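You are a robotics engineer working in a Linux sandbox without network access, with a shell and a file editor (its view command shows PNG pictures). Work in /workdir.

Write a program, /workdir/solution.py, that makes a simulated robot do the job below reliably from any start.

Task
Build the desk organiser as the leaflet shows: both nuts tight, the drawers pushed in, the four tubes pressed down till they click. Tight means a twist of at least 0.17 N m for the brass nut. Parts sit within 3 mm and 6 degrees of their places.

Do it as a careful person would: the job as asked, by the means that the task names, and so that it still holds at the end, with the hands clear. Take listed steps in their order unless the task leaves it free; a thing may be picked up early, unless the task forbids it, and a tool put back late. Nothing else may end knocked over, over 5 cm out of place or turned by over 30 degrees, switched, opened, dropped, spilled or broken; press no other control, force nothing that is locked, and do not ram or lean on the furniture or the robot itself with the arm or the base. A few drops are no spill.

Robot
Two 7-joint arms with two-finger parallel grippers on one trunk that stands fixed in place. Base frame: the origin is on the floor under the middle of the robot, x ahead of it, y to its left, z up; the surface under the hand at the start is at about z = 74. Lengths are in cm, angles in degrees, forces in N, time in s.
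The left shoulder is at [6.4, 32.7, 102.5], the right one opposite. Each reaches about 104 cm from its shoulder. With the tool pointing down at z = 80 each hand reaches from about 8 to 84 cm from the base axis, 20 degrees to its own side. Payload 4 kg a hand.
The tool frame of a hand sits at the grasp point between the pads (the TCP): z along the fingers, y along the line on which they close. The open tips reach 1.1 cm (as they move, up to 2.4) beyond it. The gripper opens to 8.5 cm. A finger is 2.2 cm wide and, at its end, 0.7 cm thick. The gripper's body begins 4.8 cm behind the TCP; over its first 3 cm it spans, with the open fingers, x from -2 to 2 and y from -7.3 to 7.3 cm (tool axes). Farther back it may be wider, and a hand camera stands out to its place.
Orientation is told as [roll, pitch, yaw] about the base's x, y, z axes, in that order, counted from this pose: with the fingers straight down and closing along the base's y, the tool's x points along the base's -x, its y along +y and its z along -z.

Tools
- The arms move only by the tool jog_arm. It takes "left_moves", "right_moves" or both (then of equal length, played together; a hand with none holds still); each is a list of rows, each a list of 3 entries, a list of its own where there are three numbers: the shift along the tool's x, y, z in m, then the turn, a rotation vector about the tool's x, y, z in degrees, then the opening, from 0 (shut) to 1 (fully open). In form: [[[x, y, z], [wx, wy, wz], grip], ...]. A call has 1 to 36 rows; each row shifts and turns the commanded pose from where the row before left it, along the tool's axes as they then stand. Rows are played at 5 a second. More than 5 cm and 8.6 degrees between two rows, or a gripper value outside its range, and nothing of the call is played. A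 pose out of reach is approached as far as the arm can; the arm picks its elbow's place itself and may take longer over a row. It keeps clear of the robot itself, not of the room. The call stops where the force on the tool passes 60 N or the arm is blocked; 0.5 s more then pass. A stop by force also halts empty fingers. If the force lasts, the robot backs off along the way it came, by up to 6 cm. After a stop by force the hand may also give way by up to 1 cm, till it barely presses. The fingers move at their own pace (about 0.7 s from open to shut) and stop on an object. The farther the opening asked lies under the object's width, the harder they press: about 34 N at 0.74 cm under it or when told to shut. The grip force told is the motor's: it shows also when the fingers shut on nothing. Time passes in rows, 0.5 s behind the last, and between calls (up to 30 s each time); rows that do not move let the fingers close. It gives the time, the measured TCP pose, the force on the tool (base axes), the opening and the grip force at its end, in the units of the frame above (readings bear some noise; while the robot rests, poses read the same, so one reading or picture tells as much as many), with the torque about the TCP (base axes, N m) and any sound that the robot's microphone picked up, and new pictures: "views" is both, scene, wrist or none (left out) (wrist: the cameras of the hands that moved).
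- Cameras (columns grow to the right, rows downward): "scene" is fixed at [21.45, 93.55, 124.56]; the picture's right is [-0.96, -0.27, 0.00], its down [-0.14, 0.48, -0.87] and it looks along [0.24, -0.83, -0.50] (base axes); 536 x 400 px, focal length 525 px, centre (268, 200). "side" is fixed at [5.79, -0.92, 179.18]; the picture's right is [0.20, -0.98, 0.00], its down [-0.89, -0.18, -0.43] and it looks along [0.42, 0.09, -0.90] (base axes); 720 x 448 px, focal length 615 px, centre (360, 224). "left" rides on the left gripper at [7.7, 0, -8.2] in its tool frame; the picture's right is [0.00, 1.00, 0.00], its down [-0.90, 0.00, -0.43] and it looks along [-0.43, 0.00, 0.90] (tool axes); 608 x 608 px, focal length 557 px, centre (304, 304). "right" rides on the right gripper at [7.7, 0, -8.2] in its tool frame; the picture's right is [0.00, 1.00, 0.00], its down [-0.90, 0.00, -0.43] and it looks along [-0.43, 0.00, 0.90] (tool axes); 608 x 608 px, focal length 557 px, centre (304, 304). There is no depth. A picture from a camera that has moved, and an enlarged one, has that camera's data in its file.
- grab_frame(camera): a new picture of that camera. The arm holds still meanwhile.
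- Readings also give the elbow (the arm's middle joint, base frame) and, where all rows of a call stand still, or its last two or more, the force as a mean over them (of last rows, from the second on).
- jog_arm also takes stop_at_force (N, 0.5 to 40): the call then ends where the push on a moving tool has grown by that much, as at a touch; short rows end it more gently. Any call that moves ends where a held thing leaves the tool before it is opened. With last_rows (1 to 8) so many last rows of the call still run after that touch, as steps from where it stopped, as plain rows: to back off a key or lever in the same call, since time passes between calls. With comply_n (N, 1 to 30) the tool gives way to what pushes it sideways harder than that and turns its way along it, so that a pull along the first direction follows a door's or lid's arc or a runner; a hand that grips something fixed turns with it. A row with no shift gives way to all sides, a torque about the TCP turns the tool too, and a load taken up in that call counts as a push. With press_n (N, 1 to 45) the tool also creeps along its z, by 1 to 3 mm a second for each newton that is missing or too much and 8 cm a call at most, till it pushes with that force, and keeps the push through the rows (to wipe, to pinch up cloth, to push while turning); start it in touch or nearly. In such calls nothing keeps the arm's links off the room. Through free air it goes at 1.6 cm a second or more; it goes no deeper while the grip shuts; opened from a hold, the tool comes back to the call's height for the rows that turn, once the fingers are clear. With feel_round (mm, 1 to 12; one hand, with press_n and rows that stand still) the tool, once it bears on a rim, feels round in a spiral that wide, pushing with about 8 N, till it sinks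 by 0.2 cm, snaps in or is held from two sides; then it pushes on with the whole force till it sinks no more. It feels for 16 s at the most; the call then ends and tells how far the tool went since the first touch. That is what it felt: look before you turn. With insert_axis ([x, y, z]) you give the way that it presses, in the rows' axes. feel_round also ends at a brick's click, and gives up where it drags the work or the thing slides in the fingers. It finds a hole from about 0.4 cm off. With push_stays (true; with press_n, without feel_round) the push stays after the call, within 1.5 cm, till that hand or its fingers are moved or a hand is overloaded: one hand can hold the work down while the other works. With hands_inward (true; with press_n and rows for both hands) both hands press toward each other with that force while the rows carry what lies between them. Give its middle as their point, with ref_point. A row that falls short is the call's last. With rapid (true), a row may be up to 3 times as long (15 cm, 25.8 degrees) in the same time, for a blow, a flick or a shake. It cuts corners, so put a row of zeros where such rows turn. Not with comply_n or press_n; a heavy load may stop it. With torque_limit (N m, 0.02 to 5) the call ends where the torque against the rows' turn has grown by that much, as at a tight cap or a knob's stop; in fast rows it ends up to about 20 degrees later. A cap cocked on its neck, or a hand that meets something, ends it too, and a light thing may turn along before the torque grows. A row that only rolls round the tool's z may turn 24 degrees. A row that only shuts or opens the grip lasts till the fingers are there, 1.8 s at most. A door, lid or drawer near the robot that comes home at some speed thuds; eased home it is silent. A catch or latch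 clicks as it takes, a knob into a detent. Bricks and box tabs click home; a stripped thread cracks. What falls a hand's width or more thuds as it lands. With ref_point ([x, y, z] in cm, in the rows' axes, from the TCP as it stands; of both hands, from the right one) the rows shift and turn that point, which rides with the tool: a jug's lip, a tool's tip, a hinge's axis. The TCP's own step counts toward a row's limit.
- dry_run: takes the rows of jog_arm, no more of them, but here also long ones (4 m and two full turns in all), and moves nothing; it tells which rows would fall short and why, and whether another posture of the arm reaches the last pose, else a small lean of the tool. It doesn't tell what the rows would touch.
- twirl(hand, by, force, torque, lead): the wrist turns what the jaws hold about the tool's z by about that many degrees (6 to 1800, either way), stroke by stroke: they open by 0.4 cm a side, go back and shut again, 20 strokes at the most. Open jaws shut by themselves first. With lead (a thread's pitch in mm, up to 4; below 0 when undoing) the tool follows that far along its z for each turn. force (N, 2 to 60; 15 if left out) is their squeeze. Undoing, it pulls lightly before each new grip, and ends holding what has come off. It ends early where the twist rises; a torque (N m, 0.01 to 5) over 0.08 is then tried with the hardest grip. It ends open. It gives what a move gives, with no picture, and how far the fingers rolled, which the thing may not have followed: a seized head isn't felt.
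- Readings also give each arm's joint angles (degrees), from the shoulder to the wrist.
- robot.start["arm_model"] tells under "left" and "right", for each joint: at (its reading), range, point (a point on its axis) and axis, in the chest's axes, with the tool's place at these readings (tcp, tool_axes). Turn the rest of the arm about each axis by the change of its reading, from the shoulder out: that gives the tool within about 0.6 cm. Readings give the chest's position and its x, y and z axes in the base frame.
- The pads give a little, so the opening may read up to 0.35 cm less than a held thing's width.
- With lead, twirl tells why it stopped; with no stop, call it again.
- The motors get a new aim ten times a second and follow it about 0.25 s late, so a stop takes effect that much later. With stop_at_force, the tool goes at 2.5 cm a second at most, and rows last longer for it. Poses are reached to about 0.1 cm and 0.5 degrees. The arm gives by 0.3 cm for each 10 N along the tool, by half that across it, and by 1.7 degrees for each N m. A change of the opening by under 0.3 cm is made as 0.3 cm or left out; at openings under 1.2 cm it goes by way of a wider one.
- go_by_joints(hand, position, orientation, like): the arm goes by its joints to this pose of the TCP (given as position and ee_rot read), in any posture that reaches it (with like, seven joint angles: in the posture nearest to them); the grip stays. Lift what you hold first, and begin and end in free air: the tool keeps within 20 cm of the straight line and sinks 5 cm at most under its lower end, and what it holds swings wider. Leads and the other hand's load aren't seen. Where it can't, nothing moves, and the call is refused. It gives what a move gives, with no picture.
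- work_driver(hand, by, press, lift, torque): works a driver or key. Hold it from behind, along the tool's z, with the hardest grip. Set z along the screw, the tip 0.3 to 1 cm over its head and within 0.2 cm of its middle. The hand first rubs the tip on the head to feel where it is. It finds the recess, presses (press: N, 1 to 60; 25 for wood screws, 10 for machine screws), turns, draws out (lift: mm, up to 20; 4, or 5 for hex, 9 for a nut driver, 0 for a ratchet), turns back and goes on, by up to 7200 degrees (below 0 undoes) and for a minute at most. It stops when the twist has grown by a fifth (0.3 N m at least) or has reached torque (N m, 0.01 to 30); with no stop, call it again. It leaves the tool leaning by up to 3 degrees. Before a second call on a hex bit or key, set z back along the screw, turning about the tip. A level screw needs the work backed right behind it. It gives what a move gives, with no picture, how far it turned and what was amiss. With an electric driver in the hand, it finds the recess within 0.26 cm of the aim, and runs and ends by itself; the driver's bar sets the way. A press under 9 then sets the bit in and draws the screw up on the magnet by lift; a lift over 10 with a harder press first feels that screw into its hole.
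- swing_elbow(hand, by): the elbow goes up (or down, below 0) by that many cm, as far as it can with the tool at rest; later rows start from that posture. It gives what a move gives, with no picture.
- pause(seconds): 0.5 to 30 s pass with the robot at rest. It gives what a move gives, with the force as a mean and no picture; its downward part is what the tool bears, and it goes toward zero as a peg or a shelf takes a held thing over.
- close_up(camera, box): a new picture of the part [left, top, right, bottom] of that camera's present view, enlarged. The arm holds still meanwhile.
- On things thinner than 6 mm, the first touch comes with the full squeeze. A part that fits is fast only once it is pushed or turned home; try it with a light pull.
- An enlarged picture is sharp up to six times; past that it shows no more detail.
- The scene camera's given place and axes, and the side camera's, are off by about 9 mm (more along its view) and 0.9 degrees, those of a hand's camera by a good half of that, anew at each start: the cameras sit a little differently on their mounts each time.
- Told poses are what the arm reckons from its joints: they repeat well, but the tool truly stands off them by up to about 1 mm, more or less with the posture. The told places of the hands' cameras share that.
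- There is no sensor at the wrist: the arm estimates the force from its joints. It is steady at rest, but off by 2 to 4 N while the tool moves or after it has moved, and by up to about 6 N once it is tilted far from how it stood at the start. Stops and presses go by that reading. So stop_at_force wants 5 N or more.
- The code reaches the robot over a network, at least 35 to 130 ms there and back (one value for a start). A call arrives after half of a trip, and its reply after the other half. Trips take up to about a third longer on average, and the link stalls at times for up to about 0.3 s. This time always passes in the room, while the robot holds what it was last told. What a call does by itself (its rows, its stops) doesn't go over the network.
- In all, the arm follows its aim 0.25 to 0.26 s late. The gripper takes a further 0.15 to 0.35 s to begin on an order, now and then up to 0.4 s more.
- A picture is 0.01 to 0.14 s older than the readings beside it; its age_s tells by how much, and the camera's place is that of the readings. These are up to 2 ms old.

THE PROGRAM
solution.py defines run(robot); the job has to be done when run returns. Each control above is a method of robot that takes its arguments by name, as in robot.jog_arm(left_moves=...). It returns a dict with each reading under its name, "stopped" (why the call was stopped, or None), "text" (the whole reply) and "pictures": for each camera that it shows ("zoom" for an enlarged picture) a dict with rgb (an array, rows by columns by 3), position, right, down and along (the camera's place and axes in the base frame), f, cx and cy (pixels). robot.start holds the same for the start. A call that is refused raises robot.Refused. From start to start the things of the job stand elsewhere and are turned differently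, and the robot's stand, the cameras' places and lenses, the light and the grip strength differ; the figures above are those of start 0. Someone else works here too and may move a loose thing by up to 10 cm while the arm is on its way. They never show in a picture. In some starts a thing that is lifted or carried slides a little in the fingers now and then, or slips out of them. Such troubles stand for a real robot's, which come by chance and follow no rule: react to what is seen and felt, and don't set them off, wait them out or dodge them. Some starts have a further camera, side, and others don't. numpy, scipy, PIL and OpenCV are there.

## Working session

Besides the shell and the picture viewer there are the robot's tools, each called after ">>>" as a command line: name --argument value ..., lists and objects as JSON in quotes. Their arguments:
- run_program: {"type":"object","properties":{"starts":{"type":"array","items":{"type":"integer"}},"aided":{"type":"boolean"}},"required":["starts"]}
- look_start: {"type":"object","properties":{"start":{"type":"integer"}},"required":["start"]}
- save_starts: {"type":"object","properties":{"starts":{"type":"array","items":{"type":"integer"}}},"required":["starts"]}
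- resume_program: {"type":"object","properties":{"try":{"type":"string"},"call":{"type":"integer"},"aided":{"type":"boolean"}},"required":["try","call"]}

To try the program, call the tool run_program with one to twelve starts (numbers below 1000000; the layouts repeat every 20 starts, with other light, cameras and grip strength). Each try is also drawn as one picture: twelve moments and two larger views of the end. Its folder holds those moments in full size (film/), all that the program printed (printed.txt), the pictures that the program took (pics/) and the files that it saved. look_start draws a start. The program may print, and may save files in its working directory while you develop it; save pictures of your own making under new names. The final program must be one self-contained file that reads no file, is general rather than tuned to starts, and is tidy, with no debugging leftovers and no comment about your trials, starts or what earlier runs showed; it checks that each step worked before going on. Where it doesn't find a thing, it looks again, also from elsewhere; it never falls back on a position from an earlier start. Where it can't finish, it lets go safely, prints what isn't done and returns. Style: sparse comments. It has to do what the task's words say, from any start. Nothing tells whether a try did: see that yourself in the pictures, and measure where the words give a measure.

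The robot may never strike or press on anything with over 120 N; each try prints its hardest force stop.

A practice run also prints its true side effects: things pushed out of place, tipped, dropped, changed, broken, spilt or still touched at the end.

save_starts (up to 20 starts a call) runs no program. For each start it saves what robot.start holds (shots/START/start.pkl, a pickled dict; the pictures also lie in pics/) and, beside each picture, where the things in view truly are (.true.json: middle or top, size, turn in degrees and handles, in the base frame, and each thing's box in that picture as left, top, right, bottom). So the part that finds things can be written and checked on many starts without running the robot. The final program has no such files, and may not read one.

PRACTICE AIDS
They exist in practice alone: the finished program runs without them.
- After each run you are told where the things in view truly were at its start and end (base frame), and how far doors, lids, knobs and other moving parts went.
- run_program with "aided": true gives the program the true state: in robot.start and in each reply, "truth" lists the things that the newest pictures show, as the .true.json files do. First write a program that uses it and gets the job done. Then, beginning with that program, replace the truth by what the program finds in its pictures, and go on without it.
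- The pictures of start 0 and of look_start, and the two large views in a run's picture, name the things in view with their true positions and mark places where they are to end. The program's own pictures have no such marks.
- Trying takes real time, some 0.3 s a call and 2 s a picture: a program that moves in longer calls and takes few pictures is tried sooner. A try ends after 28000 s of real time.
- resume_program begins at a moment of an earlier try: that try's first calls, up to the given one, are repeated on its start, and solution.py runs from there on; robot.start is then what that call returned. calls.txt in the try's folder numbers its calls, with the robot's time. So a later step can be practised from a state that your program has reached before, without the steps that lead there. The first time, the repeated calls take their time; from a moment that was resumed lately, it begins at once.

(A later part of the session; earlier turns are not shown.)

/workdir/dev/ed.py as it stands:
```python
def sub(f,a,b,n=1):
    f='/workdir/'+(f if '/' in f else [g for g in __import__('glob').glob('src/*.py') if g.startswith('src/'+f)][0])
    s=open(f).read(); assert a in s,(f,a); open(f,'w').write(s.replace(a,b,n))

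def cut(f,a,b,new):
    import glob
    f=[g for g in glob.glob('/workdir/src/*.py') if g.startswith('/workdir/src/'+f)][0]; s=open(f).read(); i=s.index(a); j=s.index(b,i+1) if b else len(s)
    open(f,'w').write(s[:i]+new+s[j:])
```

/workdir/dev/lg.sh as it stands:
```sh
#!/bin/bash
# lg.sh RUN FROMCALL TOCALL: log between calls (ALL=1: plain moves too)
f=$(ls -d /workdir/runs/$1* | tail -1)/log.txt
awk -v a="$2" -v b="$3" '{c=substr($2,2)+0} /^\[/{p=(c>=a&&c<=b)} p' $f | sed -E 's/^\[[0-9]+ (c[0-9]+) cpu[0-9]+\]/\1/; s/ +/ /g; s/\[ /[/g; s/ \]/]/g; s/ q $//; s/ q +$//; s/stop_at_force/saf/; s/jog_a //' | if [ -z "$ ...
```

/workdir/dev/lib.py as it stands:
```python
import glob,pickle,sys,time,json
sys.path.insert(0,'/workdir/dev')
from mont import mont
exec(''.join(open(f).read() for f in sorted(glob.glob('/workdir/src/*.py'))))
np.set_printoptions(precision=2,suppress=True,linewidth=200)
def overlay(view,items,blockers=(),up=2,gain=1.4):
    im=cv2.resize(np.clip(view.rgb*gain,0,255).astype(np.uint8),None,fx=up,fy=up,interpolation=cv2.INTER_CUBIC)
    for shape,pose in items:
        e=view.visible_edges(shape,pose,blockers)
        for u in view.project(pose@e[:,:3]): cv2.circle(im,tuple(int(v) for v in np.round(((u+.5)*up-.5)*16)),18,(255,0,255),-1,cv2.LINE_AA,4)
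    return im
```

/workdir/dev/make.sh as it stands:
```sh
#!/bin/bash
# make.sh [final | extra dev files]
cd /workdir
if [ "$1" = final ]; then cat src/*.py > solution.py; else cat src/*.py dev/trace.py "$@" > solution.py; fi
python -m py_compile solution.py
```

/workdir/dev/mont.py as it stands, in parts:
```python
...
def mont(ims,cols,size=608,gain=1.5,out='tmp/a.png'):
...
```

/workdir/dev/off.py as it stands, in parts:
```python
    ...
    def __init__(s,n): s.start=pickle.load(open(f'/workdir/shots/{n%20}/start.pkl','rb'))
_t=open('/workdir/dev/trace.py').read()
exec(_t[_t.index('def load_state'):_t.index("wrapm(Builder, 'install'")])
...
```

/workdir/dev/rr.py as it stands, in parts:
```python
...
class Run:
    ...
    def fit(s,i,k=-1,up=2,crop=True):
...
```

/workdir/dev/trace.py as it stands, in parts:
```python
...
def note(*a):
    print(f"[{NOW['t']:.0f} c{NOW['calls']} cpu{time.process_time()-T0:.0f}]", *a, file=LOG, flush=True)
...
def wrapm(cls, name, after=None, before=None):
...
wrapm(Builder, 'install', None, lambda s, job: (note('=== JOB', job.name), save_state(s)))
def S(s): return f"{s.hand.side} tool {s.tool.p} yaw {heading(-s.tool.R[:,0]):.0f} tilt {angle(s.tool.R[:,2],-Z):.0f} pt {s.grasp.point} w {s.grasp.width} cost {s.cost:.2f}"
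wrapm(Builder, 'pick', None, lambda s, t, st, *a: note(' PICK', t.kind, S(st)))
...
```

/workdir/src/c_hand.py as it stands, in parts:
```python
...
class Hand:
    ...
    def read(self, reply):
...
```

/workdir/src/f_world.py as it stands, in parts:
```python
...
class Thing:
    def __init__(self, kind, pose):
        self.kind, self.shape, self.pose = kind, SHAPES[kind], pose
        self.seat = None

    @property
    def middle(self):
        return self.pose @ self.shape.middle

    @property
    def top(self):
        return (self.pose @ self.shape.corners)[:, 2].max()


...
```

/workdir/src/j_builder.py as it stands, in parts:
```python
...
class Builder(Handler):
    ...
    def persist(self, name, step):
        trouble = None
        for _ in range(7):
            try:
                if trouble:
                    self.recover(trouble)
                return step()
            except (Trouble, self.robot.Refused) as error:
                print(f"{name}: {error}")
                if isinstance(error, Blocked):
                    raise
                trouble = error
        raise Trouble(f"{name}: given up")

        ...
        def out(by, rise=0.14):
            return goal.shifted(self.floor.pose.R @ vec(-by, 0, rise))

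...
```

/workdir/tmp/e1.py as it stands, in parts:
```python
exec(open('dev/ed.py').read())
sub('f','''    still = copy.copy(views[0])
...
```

```bash
cd /workdir && python - <<'EOF'
exec(open('dev/ed.py').read())
sub('f', """
    @property
    def top(self):
        return (self.pose @ self.shape.corners)[:, 2].max()
""", "")
sub('j', "for _ in range(7):", "for _ in range(9):")
EOF
grep -n "\.top\b" src/*.py dev/*.py; dev/make.sh; cat dev/sm.py | head -70
```

```text
# sm.py RUN [-v] [-n MAXERR]: very brief log; without -v only the jobs with something unusual
import sys,glob,re
V='-v' in sys.argv; N=int(sys.argv[sys.argv.index('-n')+1]) if '-n' in sys.argv else 4
for d in sorted(glob.glob(f'/workdir/runs/{sys.argv[1]}*')):
    jobs=[['survey:',False,[]]]; last=''; errs=0
    for l in open(d+'/log.txt'):
        j=jobs[-1]; out=j[2]
        m=re.match(r'\[(\d+) c(\d+) cpu(\d+)\] *(.*)',l)
        if not m:
            if re.match(r'\S*(Error|Trouble|Lost|Dropped)',l) or (l.startswith('  File') and ', in f' not in l): out.append(l.strip().replace('File "solution.py", ','')[:150]); j[1]=True
            continue
        t,c,cpu,x=m.groups(); x=re.sub(r' +',' ',x).replace('[ ','[').replace(' ]',']')
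        if x.startswith('END'): last+=f' END {t}s cpu{cpu}'
        elif x.startswith(('PRINT Not done','PRINT The org')): last=x[6:50]
        elif errs>=N: continue
        elif x.startswith('==='): jobs.append([f'[c{c}] {x[8:]}:',False,[]])
        elif x.startswith(('PICK','PLACE','SETDOWN')): m=re.match(r'(\w+) .*?(left|right) .*yaw (\S+) tilt (\d+).*cost (\S+)',x); out.append(f'{m[1].lower()}({m[2][0]} y{m[3]} t{m[4]} c{m[5]})' if m else x[:30])
        elif x.startswith('PASS'): out.append('PASS')
        elif x.startswith('PRINT'): out.append(f'!!c{c} {x[6:].split(": ",1)[-1]} |'); j[1]=True; errs+=1
        elif x.startswith('FIT'):
            m=re.match(r'FIT (\d+) (\w+) (\w+) .* q(\S+) s(\S+) c(\S+) n(\d+)',x)
            if m[2]=='SLID' or float(m[5])<0.7 or (float(m[6])<0.6 and m[2]!='base'):
                if not (out and out[-1].startswith('<') and len(out)>1 and out[-2].startswith('<')): out.append(f'<{m[1]} {m[2]} {m[3][:5]} s{m[5]} c{m[6]} n{m[7]}>')
                j[1]=True
        elif x.startswith('off'):
            v=[float(a) for a in re.findall(r'-?\d+\.\d*',x)]
            if V or (abs(v[1])>0.12 or max(map(abs,v[3:]))>1.5 or ('drawer' not in x and abs(v[0])>0.16) or ('nut' not in x and abs(v[2])>0.15)): out.append('off'+x[x.index('['):]); j[1]=True
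        elif 'twirl' in x[:10]: m=re.search(r"'torque': ([\d.]+).*rolled: (\S+)'",x); out.append(f"tw{m[2][:-2]}"+('T' if 'rose' in x else '')+(x[x.index('stopped'):][:80] if 'stopped' in x and 'rose to the torque' not in x else ''))
        elif 'go_by' in x[:10]: out.append('J')
        elif 'feel_round' in x: out.append('FEEL'+''.join(re.findall(r'touch: (\[.*?\])',x))); j[1]=True
        elif 'heard' in x: h=re.findall(r"heard: ([^']*)",x)[0]; out.append(h.upper()); j[1]|=h!='snap'
        elif "['" in x and 'FORCE' not in x: out.append(x[x.index("['"):][:100]); j[1]=True
        elif x.startswith('REFUSED'): out.append('REF')
    print('#',d.split('/')[-1],last)
    for n,u,o in jobs:
        if u or V: print('  ',n,' '.join(o))
```

>>> run_program --starts '[108,109,110,111,112,113]'

```text
start 108: the program ran to its end; ended at 1131 s after 446 calls; force stops 0; side effects: none; picture: runs/019_start108/film.png
truly, at the start (base frame, cm): organiser floor middle [66.4, 12.4, 77.6], turned -89.0 degrees; handled deck middle [50.0, 11.0, 77.9], turned -90.0 degrees; side wall middle [69.1, 47.6, 77.4], turned -90.0 degrees; side wall middle [69.1, 43.1, 77.4], turned -90.0 degrees; side wall middle [69.1, 38.6, 77.4], turned -90.0 degrees; little drawer middle [54.6, -10.8, 77.2], turned -94.0 degrees; little drawer middle [51.0, -26.2, 77.2], turned -115.0 degrees; forked cheek middle [57.6, 47.6, 77.1], turned -90.0 degrees; forked cheek middle [57.6, 43.1, 77.1], turned -90.0 degrees; tape reel middle [56.6, 34.1, 76.9], turned -90.0 degrees; note divider middle [69.1, 32.1, 78.6], turned -90.0 degrees; brass nut middle [59.5, 39.0, 76.0], turned -140.0 degrees; brass nut middle [52.0, 42.0, 76.0], turned 60.0 degrees; pencil tube middle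 [68.7, -20.6, 79.4], turned 86.0 degrees; pencil tube middle [69.4, -9.5, 79.4], turned 86.0 degrees; pencil tube middle [69.0, -15.1, 77.9], turned 86.0 degrees
truly, at the end (base frame, cm): organiser floor middle [66.5, 12.4, 77.6], turned -89.0 degrees; handled deck middle [67.3, 12.4, 83.4], turned -89.0 degrees; side wall middle [67.2, 22.4, 77.4], turned -89.0 degrees; side wall middle [67.3, 12.4, 77.4], turned -89.0 degrees; side wall middle [67.4, 2.4, 77.4], turned -89.0 degrees; little drawer middle [54.6, -10.8, 77.2], turned -94.0 degrees; little drawer middle [51.0, -26.2, 77.2], turned -115.0 degrees; forked cheek middle [57.6, 47.6, 77.1], turned -90.0 degrees; forked cheek middle [57.6, 43.1, 77.1], turned -90.0 degrees; tape reel middle [56.6, 34.1, 76.9], turned -90.0 degrees; note divider middle [69.1, 32.1, 78.6], turned -90.0 degrees; brass nut middle [69.1, 24.4, 81.2], turned -83.0 degrees; brass nut middle [50.3, 11.4, 75.2], turned 135.0 degrees; pencil tube middle [68.7, -20.6, 79.4], turned 86.0 degrees; pencil tube middle [69.4, -9.5, 79.4], turned 86.0 degrees; pencil tube middle [69.0, -15.1, 77.9], turned 86.0 degrees
Not done: right nut, left drawer, right drawer, gr

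start 109: the program ran to its end; ended at 1087 s after 323 calls; force stops 0; side effects: none; picture: runs/019_start109/film.png
truly, at the start (base frame, cm): organiser floor middle [45.7, 1.0, 77.6], turned -90.0 degrees; handled deck middle [31.5, 1.0, 77.9], turned -89.0 degrees; side wall middle [47.0, 37.3, 77.4], turned -89.0 degrees; side wall middle [47.1, 32.8, 77.4], turned -89.0 degrees; side wall middle [47.2, 28.3, 77.4], turned -89.0 degrees; little drawer middle [35.1, -20.9, 77.2], turned -89.0 degrees; little drawer middle [39.7, -33.2, 77.2], turned 85.0 degrees; forked cheek middle [35.5, 37.1, 77.1], turned -89.0 degrees; forked cheek middle [35.6, 32.6, 77.1], turned -89.0 degrees; tape reel middle [34.8, 23.5, 76.9], turned -89.0 degrees; note divider middle [47.4, 21.9, 78.6], turned -89.0 degrees; brass nut middle [32.7, 28.2, 76.0], turned 103.0 degrees; brass nut middle [28.7, 34.7, 76.0], turned -115.0 degrees; pencil tube middle [50.0, -29.5, 79.4], turned 91.0 degrees; pencil tube middle [49.8, -18.3, 79.4], turned 91.0 degrees; pencil tube middle [34.3, -43.6, 75.5], turned 126.0 degrees
truly, at the end (base frame, cm): organiser floor middle [45.7, 1.1, 77.6], turned -90.0 degrees; handled deck middle [46.5, 1.0, 83.4], turned -90.0 degrees; side wall middle [46.5, 11.1, 77.4], turned -90.0 degrees; side wall middle [46.5, 1.0, 77.4], turned -90.0 degrees; side wall middle [46.5, -8.9, 77.4], turned -90.0 degrees; little drawer middle [35.1, -20.9, 77.2], turned -89.0 degrees; little drawer middle [39.7, -33.2, 77.2], turned 85.0 degrees; forked cheek middle [35.5, 37.1, 77.1], turned -89.0 degrees; forked cheek middle [35.6, 32.6, 77.1], turned -89.0 degrees; tape reel middle [34.8, 23.5, 76.9], turned -89.0 degrees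; note divider middle [47.4, 21.9, 78.6], turned -89.0 degrees; brass nut middle [48.5, 13.0, 81.2], turned 173.0 degrees; brass nut middle [28.7, 34.7, 76.0], turned -115.0 degrees; pencil tube middle [50.0, -29.5, 79.4], turned 91.0 degrees; pencil tube middle [49.8, -18.3, 79.4], turned 91.0 degrees; pencil tube middle [34.3, -43.6, 75.5], turned 126.0 degrees
Not done: right nut, left drawer, right drawer, gr

start 110: the program ran to its end; ended at 1300 s after 550 calls; force stops 0; side effects: none; picture: runs/019_start110/film.png
truly, at the start (base frame, cm): organiser floor middle [45.1, -8.8, 77.6], turned -89.0 degrees; handled deck middle [29.5, -8.5, 77.9], turned -90.0 degrees; side wall middle [47.3, 26.8, 77.4], turned -91.0 degrees; side wall middle [47.3, 22.3, 77.4], turned -91.0 degrees; side wall middle [47.2, 17.8, 77.4], turned -91.0 degrees; little drawer middle [32.3, -30.8, 77.2], turned -180.0 degrees; little drawer middle [30.3, -42.4, 77.2], turned 88.0 degrees; forked cheek middle [35.8, 26.9, 77.1], turned -91.0 degrees; forked cheek middle [35.8, 22.4, 77.1], turned -91.0 degrees; tape reel middle [34.7, 13.4, 76.9], turned -91.0 degrees; note divider middle [47.2, 11.3, 78.6], turned -91.0 degrees; brass nut middle [28.8, 28.8, 76.0], turned -74.0 degrees; brass nut middle [28.2, 19.9, 76.0], turned 89.0 degrees; pencil tube middle [49.0, -40.3, 79.4], turned 90.0 degrees; pencil tube middle [49.0, -29.1, 79.4], turned 90.0 degrees; pencil tube middle [38.8, -53.3, 75.5], turned 180.0 degrees
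truly, at the end (base frame, cm): organiser floor middle [45.4, -8.7, 77.6], turned -89.0 degrees; handled deck middle [46.2, -8.7, 83.4], turned -89.0 degrees; side wall middle [46.0, 1.3, 77.4], turned -89.0 degrees; side wall middle [46.2, -8.7, 77.4], turned -89.0 degrees; side wall middle [46.5, -18.7, 77.4], turned -89.0 degrees; little drawer middle [45.0, -3.7, 77.2], turned -89.0 degrees; little drawer middle [45.2, -13.7, 77.2], turned -89.0 degrees; forked cheek middle [46.4, -14.3, 82.2], turned -89.0 degrees; forked cheek middle [46.3, -11.5, 82.2], turned -89.0 degrees; tape reel middle [46.3, -12.8, 83.5], turned -88.0 degrees; note divider middle [46.5, -16.9, 83.7], turned -89.0 degrees; brass nut middle [48.5, -20.6, 81.1], turned -19.0 degrees; brass nut middle [48.0, 3.2, 81.1], turned 50.0 degrees; pencil tube middle [48.7, -0.9, 84.5], turned 62.0 degrees; pencil tube middle [48.9, -5.6, 84.5], turned 122.0 degrees; pencil tube middle [43.3, -1.1, 83.0], turned 31.0 degrees
The organiser is built.

start 111: the program ran to its end; ended at 1370 s after 582 calls; force stops 0; side effects: none; picture: runs/019_start111/film.png
truly, at the start (base frame, cm): organiser floor middle [44.0, 1.3, 77.6], turned -89.0 degrees; handled deck middle [29.9, 1.9, 77.9], turned -88.0 degrees; side wall middle [47.5, 38.1, 77.4], turned -97.0 degrees; side wall middle [47.0, 33.6, 77.4], turned -97.0 degrees; side wall middle [46.5, 29.1, 77.4], turned -97.0 degrees; little drawer middle [34.3, -21.4, 77.2], turned -90.0 degrees; little drawer middle [31.8, -34.0, 77.2], turned -134.0 degrees; forked cheek middle [36.1, 39.4, 77.1], turned -97.0 degrees; forked cheek middle [35.6, 34.9, 77.1], turned -97.0 degrees; tape reel middle [33.6, 26.1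, 76.9], turned -97.0 degrees; note divider middle [45.8, 22.7, 78.6], turned -97.0 degrees; brass nut middle [30.7, 35.6, 76.0], turned -10.0 degrees; brass nut middle [30.0, 31.2, 76.0], turned 1.0 degrees; pencil tube middle [49.0, -30.3, 79.4], turned 90.0 degrees; pencil tube middle [49.0, -19.1, 79.4], turned 90.0 degrees; pencil tube middle [43.3, -42.6, 75.5], turned -167.0 degrees
truly, at the end (base frame, cm): organiser floor middle [44.1, 1.2, 77.6], turned -91.0 degrees; handled deck middle [45.0, 1.1, 83.4], turned -91.0 degrees; side wall middle [45.1, 11.1, 77.4], turned -91.0 degrees; side wall middle [45.0, 1.1, 77.4], turned -91.0 degrees; side wall middle [44.9, -8.9, 77.4], turned -91.0 degrees; little drawer middle [43.9, 6.2, 77.2], turned -91.0 degrees; little drawer middle [43.8, -3.8, 77.2], turned -91.0 degrees; forked cheek middle [36.2, 40.0, 77.1], turned -96.0 degrees; forked cheek middle [35.7, 37.0, 76.1], turned -96.0 degrees; tape reel middle [33.6, 26.1, 76.9], turned -96.0 degrees; note divider middle [45.8, 22.7, 78.6], turned -96.0 degrees; brass nut middle [46.8, -10.8, 81.1], turned 21.0 degrees; brass nut middle [47.1, 13.0, 81.1], turned -38.0 degrees; pencil tube middle [49.0, -30.2, 79.4], turned 90.0 degrees; pencil tube middle [49.0, -19.0, 79.4], turned 90.0 degrees; pencil tube middle [42.4, 8.9, 83.0], turned -32.0 degrees
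Not done: green tube, blue tube, pink tube, inner

start 112: the program ran to its end; ended at 1488 s after 653 calls; force stops 0; side effects: none; picture: runs/019_start112/film.png
truly, at the start (base frame, cm): organiser floor middle [60.6, 11.0, 77.6], turned -90.0 degrees; handled deck middle [45.0, 11.0, 77.9], turned -90.0 degrees; side wall middle [63.6, 48.3, 77.4], turned -88.0 degrees; side wall middle [63.8, 43.8, 77.4], turned -88.0 degrees; side wall middle [64.0, 39.3, 77.4], turned -88.0 degrees; little drawer middle [49.3, -11.4, 77.2], turned -90.0 degrees; little drawer middle [47.2, -25.5, 77.2], turned 20.0 degrees; forked cheek middle [52.1, 47.9, 77.1], turned -88.0 degrees; forked cheek middle [52.3, 43.4, 77.1], turned -88.0 degrees; tape reel middle [51.6, 34.4, 76.9], turned -88.0 degrees; note divider middle [64.2, 32.8, 78.6], turned -88.0 degrees; brass nut middle [44.7, 46.6, 76.0], turned 92.0 degrees; brass nut middle [53.5, 39.4, 76.0], turned 89.0 degrees; pencil tube middle [64.0, -20.3, 79.4], turned 90.0 degrees; pencil tube middle [64.0, -9.1, 79.4], turned 90.0 degrees; pencil tube middle [60.4, -33.8, 75.5], turned 156.0 degrees
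truly, at the end (base frame, cm): organiser floor middle [60.8, 11.0, 77.6], turned -90.0 degrees; handled deck middle [61.7, 11.0, 83.4], turned -90.0 degrees; side wall middle [61.7, 21.0, 77.4], turned -90.0 degrees; side wall middle [61.7, 11.0, 77.4], turned -90.0 degrees; side wall middle [61.7, 1.0, 77.4], turned -90.0 degrees; little drawer middle [60.5, 16.0, 77.2], turned -90.0 degrees; little drawer middle [60.5, 6.0, 77.2], turned -90.0 degrees; forked cheek middle [61.7, 5.4, 82.2], turned -90.0 degrees; forked cheek middle [61.7, 8.2, 82.2], turned -90.0 degrees; tape reel middle [61.7, 6.7, 83.5], turned -90.0 degrees; note divider middle [61.7, 2.8, 83.7], turned -90.0 degrees; brass nut middle [63.7, -0.9, 81.1], turned 121.0 degrees; brass nut middle [63.6, 22.9, 81.1], turned -41.0 degrees; pencil tube middle [64.4, 18.7, 84.5], turned 90.0 degrees; pencil tube middle [64.4, 14.0, 84.5], turned 135.0 degrees; pencil tube middle [59.0, 18.7, 83.0], turned 30.0 degrees
The organiser is built.

start 113: the program ran to its end; ended at 1332 s after 550 calls; force stops 0; side effects: none; picture: runs/019_start113/film.png
truly, at the start (base frame, cm): organiser floor middle [45.7, -9.0, 77.6], turned -90.0 degrees; handled deck middle [30.0, -9.0, 77.9], turned -90.0 degrees; side wall middle [46.3, 27.2, 77.4], turned -88.0 degrees; side wall middle [46.5, 22.8, 77.4], turned -88.0 degrees; side wall middle [46.6, 18.3, 77.4], turned -88.0 degrees; little drawer middle [32.9, -32.3, 77.2], turned -89.0 degrees; little drawer middle [36.7, -44.1, 77.2], turned 84.0 degrees; forked cheek middle [34.8, 26.9, 77.1], turned -88.0 degrees; forked cheek middle [35.0, 22.4, 77.1], turned -88.0 degrees; tape reel middle [34.2, 13.4, 76.9],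 turned -88.0 degrees; note divider middle [46.8, 11.8, 78.6], turned -88.0 degrees; brass nut middle [27.4, 25.7, 76.0], turned 92.0 degrees; brass nut middle [27.5, 19.7, 76.0], turned 92.0 degrees; pencil tube middle [55.1, -46.9, 75.5], turned -16.0 degrees; pencil tube middle [47.6, -29.8, 79.4], turned 91.0 degrees; pencil tube middle [47.7, -35.4, 77.9], turned 91.0 degrees
truly, at the end (base frame, cm): organiser floor middle [45.8, -9.0, 77.6], turned -91.0 degrees; handled deck middle [46.7, -8.9, 83.4], turned -90.0 degrees; side wall middle [46.7, 1.0, 77.4], turned -90.0 degrees; side wall middle [46.7, -9.0, 77.4], turned -90.0 degrees; side wall middle [46.5, -19.0, 77.4], turned -91.0 degrees; little drawer middle [45.5, -3.9, 77.2], turned -91.0 degrees; little drawer middle [45.4, -14.0, 77.2], turned -91.0 degrees; forked cheek middle [46.6, -14.6, 82.2], turned -90.0 degrees; forked cheek middle [46.7, -11.7, 82.2], turned -90.0 degrees; tape reel middle [46.7, -13.1, 83.5], turned -90.0 degrees; note divider middle [46.6, -17.1, 83.7], turned -90.0 degrees; brass nut middle [48.5, -20.9, 81.1], turned 136.0 degrees; brass nut middle [48.7, 2.9, 81.1], turned 50.0 degrees; pencil tube middle [49.4, -1.3, 84.5], turned 53.0 degrees; pencil tube middle [49.4, -6.0, 84.5], turned 121.0 degrees; pencil tube middle [44.0, -1.2, 83.0], turned 89.0 degrees
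The organiser is built.
```

```bash
cd /workdir; python - <<'EOF'
s=open('dev/trace.py').read()
s=s.replace("def S(s):", "wrapm(Hand, 'wiggle', None, lambda s, r, d: note(' WIGGLE', r, round(d, 2)))\ndef S(s):")
open('dev/trace.py','w').write(s)
s=open('dev/sm.py').read()
s=s.replace("        elif x.startswith('PASS')", "        elif x.startswith('WIGGLE'): out.append('wig'+x.split()[1]); j[1]=True\n        elif x.startswith('PASS')")
open('dev/sm.py','w').write(s)
EOF
python dev/sm.py 019 -n 6 | grep -v "survey: [J ]*\['" | cut -c1-900
```

```text
# 019_start108 Not done: right nut, left drawer, right draw END 1131s cpu919
   [c53] right wall: pick(l y-0 t15 c1.03) <19 refit wall s0.69 c0.87 n538> place(l y1 t15 c0.50)
   [c80] middle wall: pick(l y-0 t0 c0.00) place(l y1 t0 c0.00) <32 base organ s0.52 c0.92 n474> <33 base organ s0.52 c0.95 n494>
   [c119] deck: pick(l y0 t0 c0.00) place(l y1 t0 c0.00) <48 base organ s0.57 c0.97 n248> <49 base organ s0.48 c0.97 n255>
   [c138] left nut: pick(l y-45 t0 c1.85) J <60 refit nut s0.68 c0.88 n137> place(l y-14 t0 c1.71) tw360 <67 base organ s0.48 c0.96 n277> <68 base organ s0.42 c0.97 n262> tw720 tw696
   [c176] right nut: pick(l y-45 t50 c5.31) setdown(l y45 t40 c3.68) <80 SLID nut s0.94 c0.87 n72> <81 find nut s0.69 c0.78 n218> pick(l y46 t36 c1.67) <83 refit nut s0.76 c0.57 n121> <85 refit nut s0.71 c0.59 n227> setdown(l y45 t40 c3.68) pick(l y44 t32 c3.00) setdown(l y45 t30 c3.13) pick(l y46 t30 c2.33) setdown(l y45 t30 c3.13) !!c260 no way to hold the right nut was found |
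   [c260] right nut: pick(l y46 t32 c2.84) setdown(l y45 t30 c3.13) pick(l y45 t37 c2.47) <107 refit nut s0.64 c0.55 n119> <109 refit nut s0.64 c0.56 n232> setdown(l y45 t40 c3.68) <110 SLID nut s0.96 c0.84 n112> pick(l y45 t31 c2.94) <115 refit nut s0.68 c0.90 n302> setdown(l y45 t30 c3.13) pick(l y45 t30 c3.14) <121 refit nut s0.63 c0.91 n302> setdown(l y45 t30 c3.13) !!c352 no way to hold the right nut was found |
   [c352] right nut: pick(l y46 t37 c2.66) <126 refit nut s0.68 c0.56 n124> <128 refit nut s0.60 c0.63 n229> setdown(l y45 t40 c3.68) pick(l y46 t37 c2.88) <132 refit nut s0.60 c0.58 n117> <133 refit nut s0.63 c0.84 n235> setdown(l y45 t40 c3.68) pick(l y45 t32 c3.24) <141 refit nut s0.66 c0.91 n303> setdown(l y45 t30 c3.13) <144 find nut s0.69 c0.77 n221> pick(l y47 t36 c1.63) <146 refit nut s0.72 c0.56 n115> <148 refit nut s0.68 c0.62 n220> setdown(l y45 t40 c3.68) <149 SLID nut s0.97 c0.80 n113> !!c444 no way to hold the right nut was found | !!c444 a part cannot be got at |
# 019_start109 Not done: right nut, left drawer, right draw END 1086s cpu420
   [c129] left nut: pick(r y-60 t0 c1.83) <44 refit nut s0.64 c0.82 n277> place(r y-15 t0 c1.84) tw360 J tw720 tw696
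   [c173] right nut: pick(r y15 t42 c3.99) J J J J J J !!c189 the right hand does not reach [23. 33. 83.] | pick(r y15 t42 c3.99) J J J J J J !!c205 the right hand does not reach [23. 33. 83.] | pick(r y15 t42 c3.99) J J J J J J !!c222 the right hand does not reach [23. 33. 83.] | pick(r y15 t42 c3.99) J J J J J J !!c239 the right hand does not reach [23. 33. 83.] | pick(r y15 t42 c3.99) J J J J J J !!c255 the right hand does not reach [23. 33. 83.] | pick(r y15 t42 c3.99) J J J J J J !!c271 the right hand does not reach [23. 33. 83.] |
# 019_start110 The organiser is built. END 1300s cpu112
   [c136] left nut: pick(r y0 t0 c1.79) J <42 refit nut s0.68 c0.86 n137> <44 refit nut s0.69 c0.84 n273> place(r y1 t0 c1.72) tw360 tw720 tw696
   [c175] right nut: pick(r y0 t0 c1.89) <54 refit nut s0.67 c0.89 n137> <56 refit nut s0.60 c0.89 n273> place(r y1 t0 c1.69) tw360 tw720 tw696 tw322T tw406T tw21T tw2T
   [c281] right drawer: pick(r y178 t15 c1.13) !!c289 the fingers met something on their way to the drawer | pick(r y178 t15 c1.14) place(r y1 t15 c0.32) <92 SLID drawe s0.92 c0.92 n240> !!c317 the drawer does not go into its bay | place(r y1 t15 c0.31)
   [c524] reel: pick(r y-91 t0 c0.59) <158 refit reel s0.92 c0.57 n258> place(r y-89 t0 c1.80)
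# 019_start111 Not done: green tube, blue tube, pink tube,  END 1370s cpu206
   [c138] left nut: pick(r y15 t0 c3.29) REF J <42 refit nut s0.60 c0.87 n138> <44 refit nut s0.58 c0.89 n279> !!c149 the nut lies otherwise than it seemed | pick(r y30 t1 c3.15) <47 refit nut s0.59 c0.87 n138> <49 refit nut s0.66 c0.89 n279> !!c161 the fingers missed the nut | pick(r y30 t0 c2.40) <50 refit nut s0.22 c0.05 n150> <51 refit nut s0.22 c0.05 n150> !!c167 the nut lies otherwise than it seemed | pick(r y0 t2 c1.95) place(r y1 t0 c1.82) tw360 tw720 tw696
   [c206] right nut: pick(l y-45 t42 c5.02) J <68 refit nut s0.59 c0.93 n138> <70 refit nut s0.57 c0.93 n255> setdown(l y-60 t42 c4.18) pick(r y-0 t0 c1.56) ['left hand out of reach, approached as far as the arm can: row 6 (row 6: joint 5, 6 at its end (1 i J <73 refit nut s0.58 c0.91 n137> <75 refit nut s0.67 c0.93 n277> place(r y0 t0 c1.69) tw360 tw720 tw696 tw334T tw396T tw2T tw2T
   [c295] left drawer: pick(l y-0 t1 c0.17) place(l y-0 t0 c0.00) off[-4.75 0.17 0.05] [0.67 0.12 0.03]
   [c346] right drawer: pick(l y-44 t15 c0.68) <109 refit drawe s0.63 c0.61 n790> place(l y-1 t15 c0.26) off[-4.68 0.15 0.07] [0.67 0.16 0.13]
   [c397] green tube: J <123 find green s0.69 c0.71 n223> !!c407 no way to hold the green tube was found |
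   [c407] yellow tube: pick(r y13 t2 c0.02) PASS <130 fit yello s0.50 c0.59 n173> !!c435 the yellow is not seen in the other hand | setdown(r y13 t0 c0.01) J pick(r y13 t2 c0.02) PASS J place(l y-1 t28 c0.93) SNAP
   [c504] blue tube: <144 find blue s0.65 c0.96 n181> !!c512 no way to hold the blue tube was found |
# 019_start112 The organiser is built. END 1487s cpu137
   [c141] left nut: pick(l y-60 t0 c1.98) J <42 refit nut s0.62 c0.85 n137> <44 refit nut s0.63 c0.85 n278> place(l y-15 t0 c1.71) tw360 <49 base organ s0.42 c0.96 n249> <50 base organ s0.40 c0.96 n251> tw720 tw696
   [c178] right nut: pick(l y-0 t0 c1.83) <59 refit nut s0.58 c0.87 n137> <61 refit nut s0.63 c0.90 n278> place(l y0 t0 c1.82) tw360 tw720 tw696 tw334T tw501T tw2T tw17T
   [c379] yellow tube: J pick(r y-24 t1 c0.82) PASS <118 held yello s0.64 c0.86 n145> J <119 fit yello s0.44 c0.69 n173> !!c413 the yellow is not seen in the other hand | setdown(r y-24 t0 c0.04) J pick(r y-25 t1 c0.20) PASS J <127 fit yello s0.49 c0.61 n173> !!c457 the yellow is not seen in the other hand | setdown(r y-25 t0 c0.04) J pick(r y-25 t1 c0.04) PASS J place(l y60 t28 c1.12) SNAP
   [c523] blue tube: pick(l y-0 t15 c0.36) <141 refit blue s0.66 c0.97 n349> place(l y45 t15 c0.39) SNAP
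   [c546] pink tube: pick(l y-45 t15 c2.01) place(l y-45 t15 c0.42) ['left hand out of reach, approached as far as the arm can: row 4 (row 4: joint 4 at its end (1 is a REF REF REF SNAP
   [c628] reel: pick(l y-88 t0 c0.43) <173 refit reel s0.88 c0.57 n258> place(l y-90 t0 c1.81)
# 019_start113 The organiser is built. END 1332s cpu129
   [c140] left nut: pick(r y0 t0 c1.97) J <44 refit nut s0.66 c0.86 n273> place(r y-0 t0 c1.72) tw360 tw720 tw696
   [c180] right nut: pick(r y0 t0 c2.02) <56 refit nut s0.69 c0.89 n273> place(r y-0 t0 c1.69) tw360 tw720 tw696 tw322T tw406T tw1T tw2T
   [c467] outer cheek: pick(r y2 t0 c0.28) place(r y-0 t0 c1.33) <140 base organ s0.55 c0.86 n541> <141 base organ s0.46 c0.89 n593>
   [c485] divider: pick(r y2 t0 c0.12) <147 refit divid s0.64 c0.95 n290> place(r y-0 t0 c1.00)
   [c507] reel: pick(r y90 t0 c0.58) !!c513 the reel lies otherwise than it seemed | pick(r y-88 t0 c0.57) J place(r y-90 t0 c1.81) J
```

```bash
cd /workdir && cat > tmp/t1.py <<'EOF'
exec(open('dev/rr.py').read())
R=Run('019_start112'); R2=Run('019_start111'); R3=Run('019_start108')
ims=[R.fit(42,up=4),R.fit(44,up=4),R.fit(59,up=4),R2.fit(42,up=4),R2.fit(44,up=4),R2.fit(49,up=4),R2.fit(50,up=2),R2.fit(68,up=4),R3.fit(83,up=4),R3.fit(85,up=4),R3.fit(80,up=4),R3.fit(115,up=4)]
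mont(ims,4,380)
EOF
python tmp/t1.py; W=220 dev/lg.sh 019_start109 173 190 | head -30
```

```text
c173 === JOB right nut
c173 PICK nut right tool [27.51 34.38 77.99] yaw 15 tilt 42 pt [0. 0. 0.9] w 2.45 cost 3.99
c174 dry right right hand would fall short: row 9, 10, 11, 12, 13, 14, 15, 16, 17 (row 9: the arm would meet the other arm; short by 0.8 cm and 1.0 degrees; another 
c175 dry right right hand would fall short: row 9, 10, 11, 12, 13, 14, 15, 16, 17 (row 9: the arm would meet the other arm; short by 0.8 cm and 1.0 degrees; another 
c177 go_by r 0 [47.78 -23.95 108.03] [0. -42.2 15.1] F [1.3 1.9 -1.6] w 3.64 0.1 q [35 -10 21 124 -175 -24 -1] 
c178 dry right right hand would fall short: row 15, 16, 17, 18, 19, 20, 21, 22, 23 (row 15: the arm would meet the other arm; short by 1.7 cm and 0.0 degrees; anothe
c179 go_by r 0 [47.77 -23.97 108.02] [0.2 -41.8 14.9] F [0.3 1.7 -1.1] w 3.64 0.0 q [-110 13 -127 122 -157 -25 -16] 
c180 dry right right hand would fall short: row 15, 16, 17, 18, 19, 20, 21, 22, 23 (row 15: the arm would meet the other arm; short by 1.7 cm and 0.0 degrees; anothe
c181 go_by r 0 [47.71 -23.93 108.02] [0. -42.1 14.8] F [1.3 2.8 -1.8] w 3.64 0.1 q [39 -11 24 124 8 24 175] 
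c182 dry right right hand would fall short: row 15, 16, 17, 18, 19, 20, 21, 22, 23 (row 15: the arm would meet the other arm; short by 1.7 cm and 0.0 degrees; anothe
c183 dry right right hand would fall short: row 15, 16, 17, 18, 19, 20, 21, 22 (row 15: the arm would meet the other arm; short by 1.7 cm and 0.0 degrees; no clear p
c184 go_by r 0 [47.75 -23.93 107.99] [0.1 -42.1 14.8] F [1.1 3. -1.5] w 3.64 0.1 q [39 -11 24 124 8 24 175] 
c185 dry right right hand would fall short: row 15, 16, 17, 18, 19, 20, 21, 22 (row 15: the arm would meet the other arm; short by 1.7 cm and 0.0 degrees; no clear p
c186 go_by r 0 [47.73 -23.94 108.02] [0.3 -41.8 15.] F [1.7 2.8 -1.4] w 3.64 0.1 q [-103 15 -123 122 30 27 157] 
c187 dry right right hand would fall short: row 15, 16, 17, 18, 19, 20, 21, 22 (row 15: the arm would meet the other arm; short by 1.6 cm and 0.0 degrees; no clear p
c188 go_by r 0 [47.76 -23.93 108.02] [0. -42. 15.] F [0.6 1.1 -1.6] w 3.64 0.0 q [-111 13 -128 122 -157 -25 -16] 
c189 dry right right hand would fall short: row 15, 16, 17, 18, 19, 20, 21, 22 (row 15: the arm would meet the other arm; short by 1.6 cm and 0.0 degrees; no clear p
c189 PRINT right nut: the right hand does not reach [23. 33. 83.]
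c190 ! pause l 0 {'seconds': 0.5} [30. 46. 106.03] [0. -0.1 -0.1] F [-1.5 -0.8 0.1] w 3.0 0.1 q [-86 52 -124 107 42 104 141] 
```

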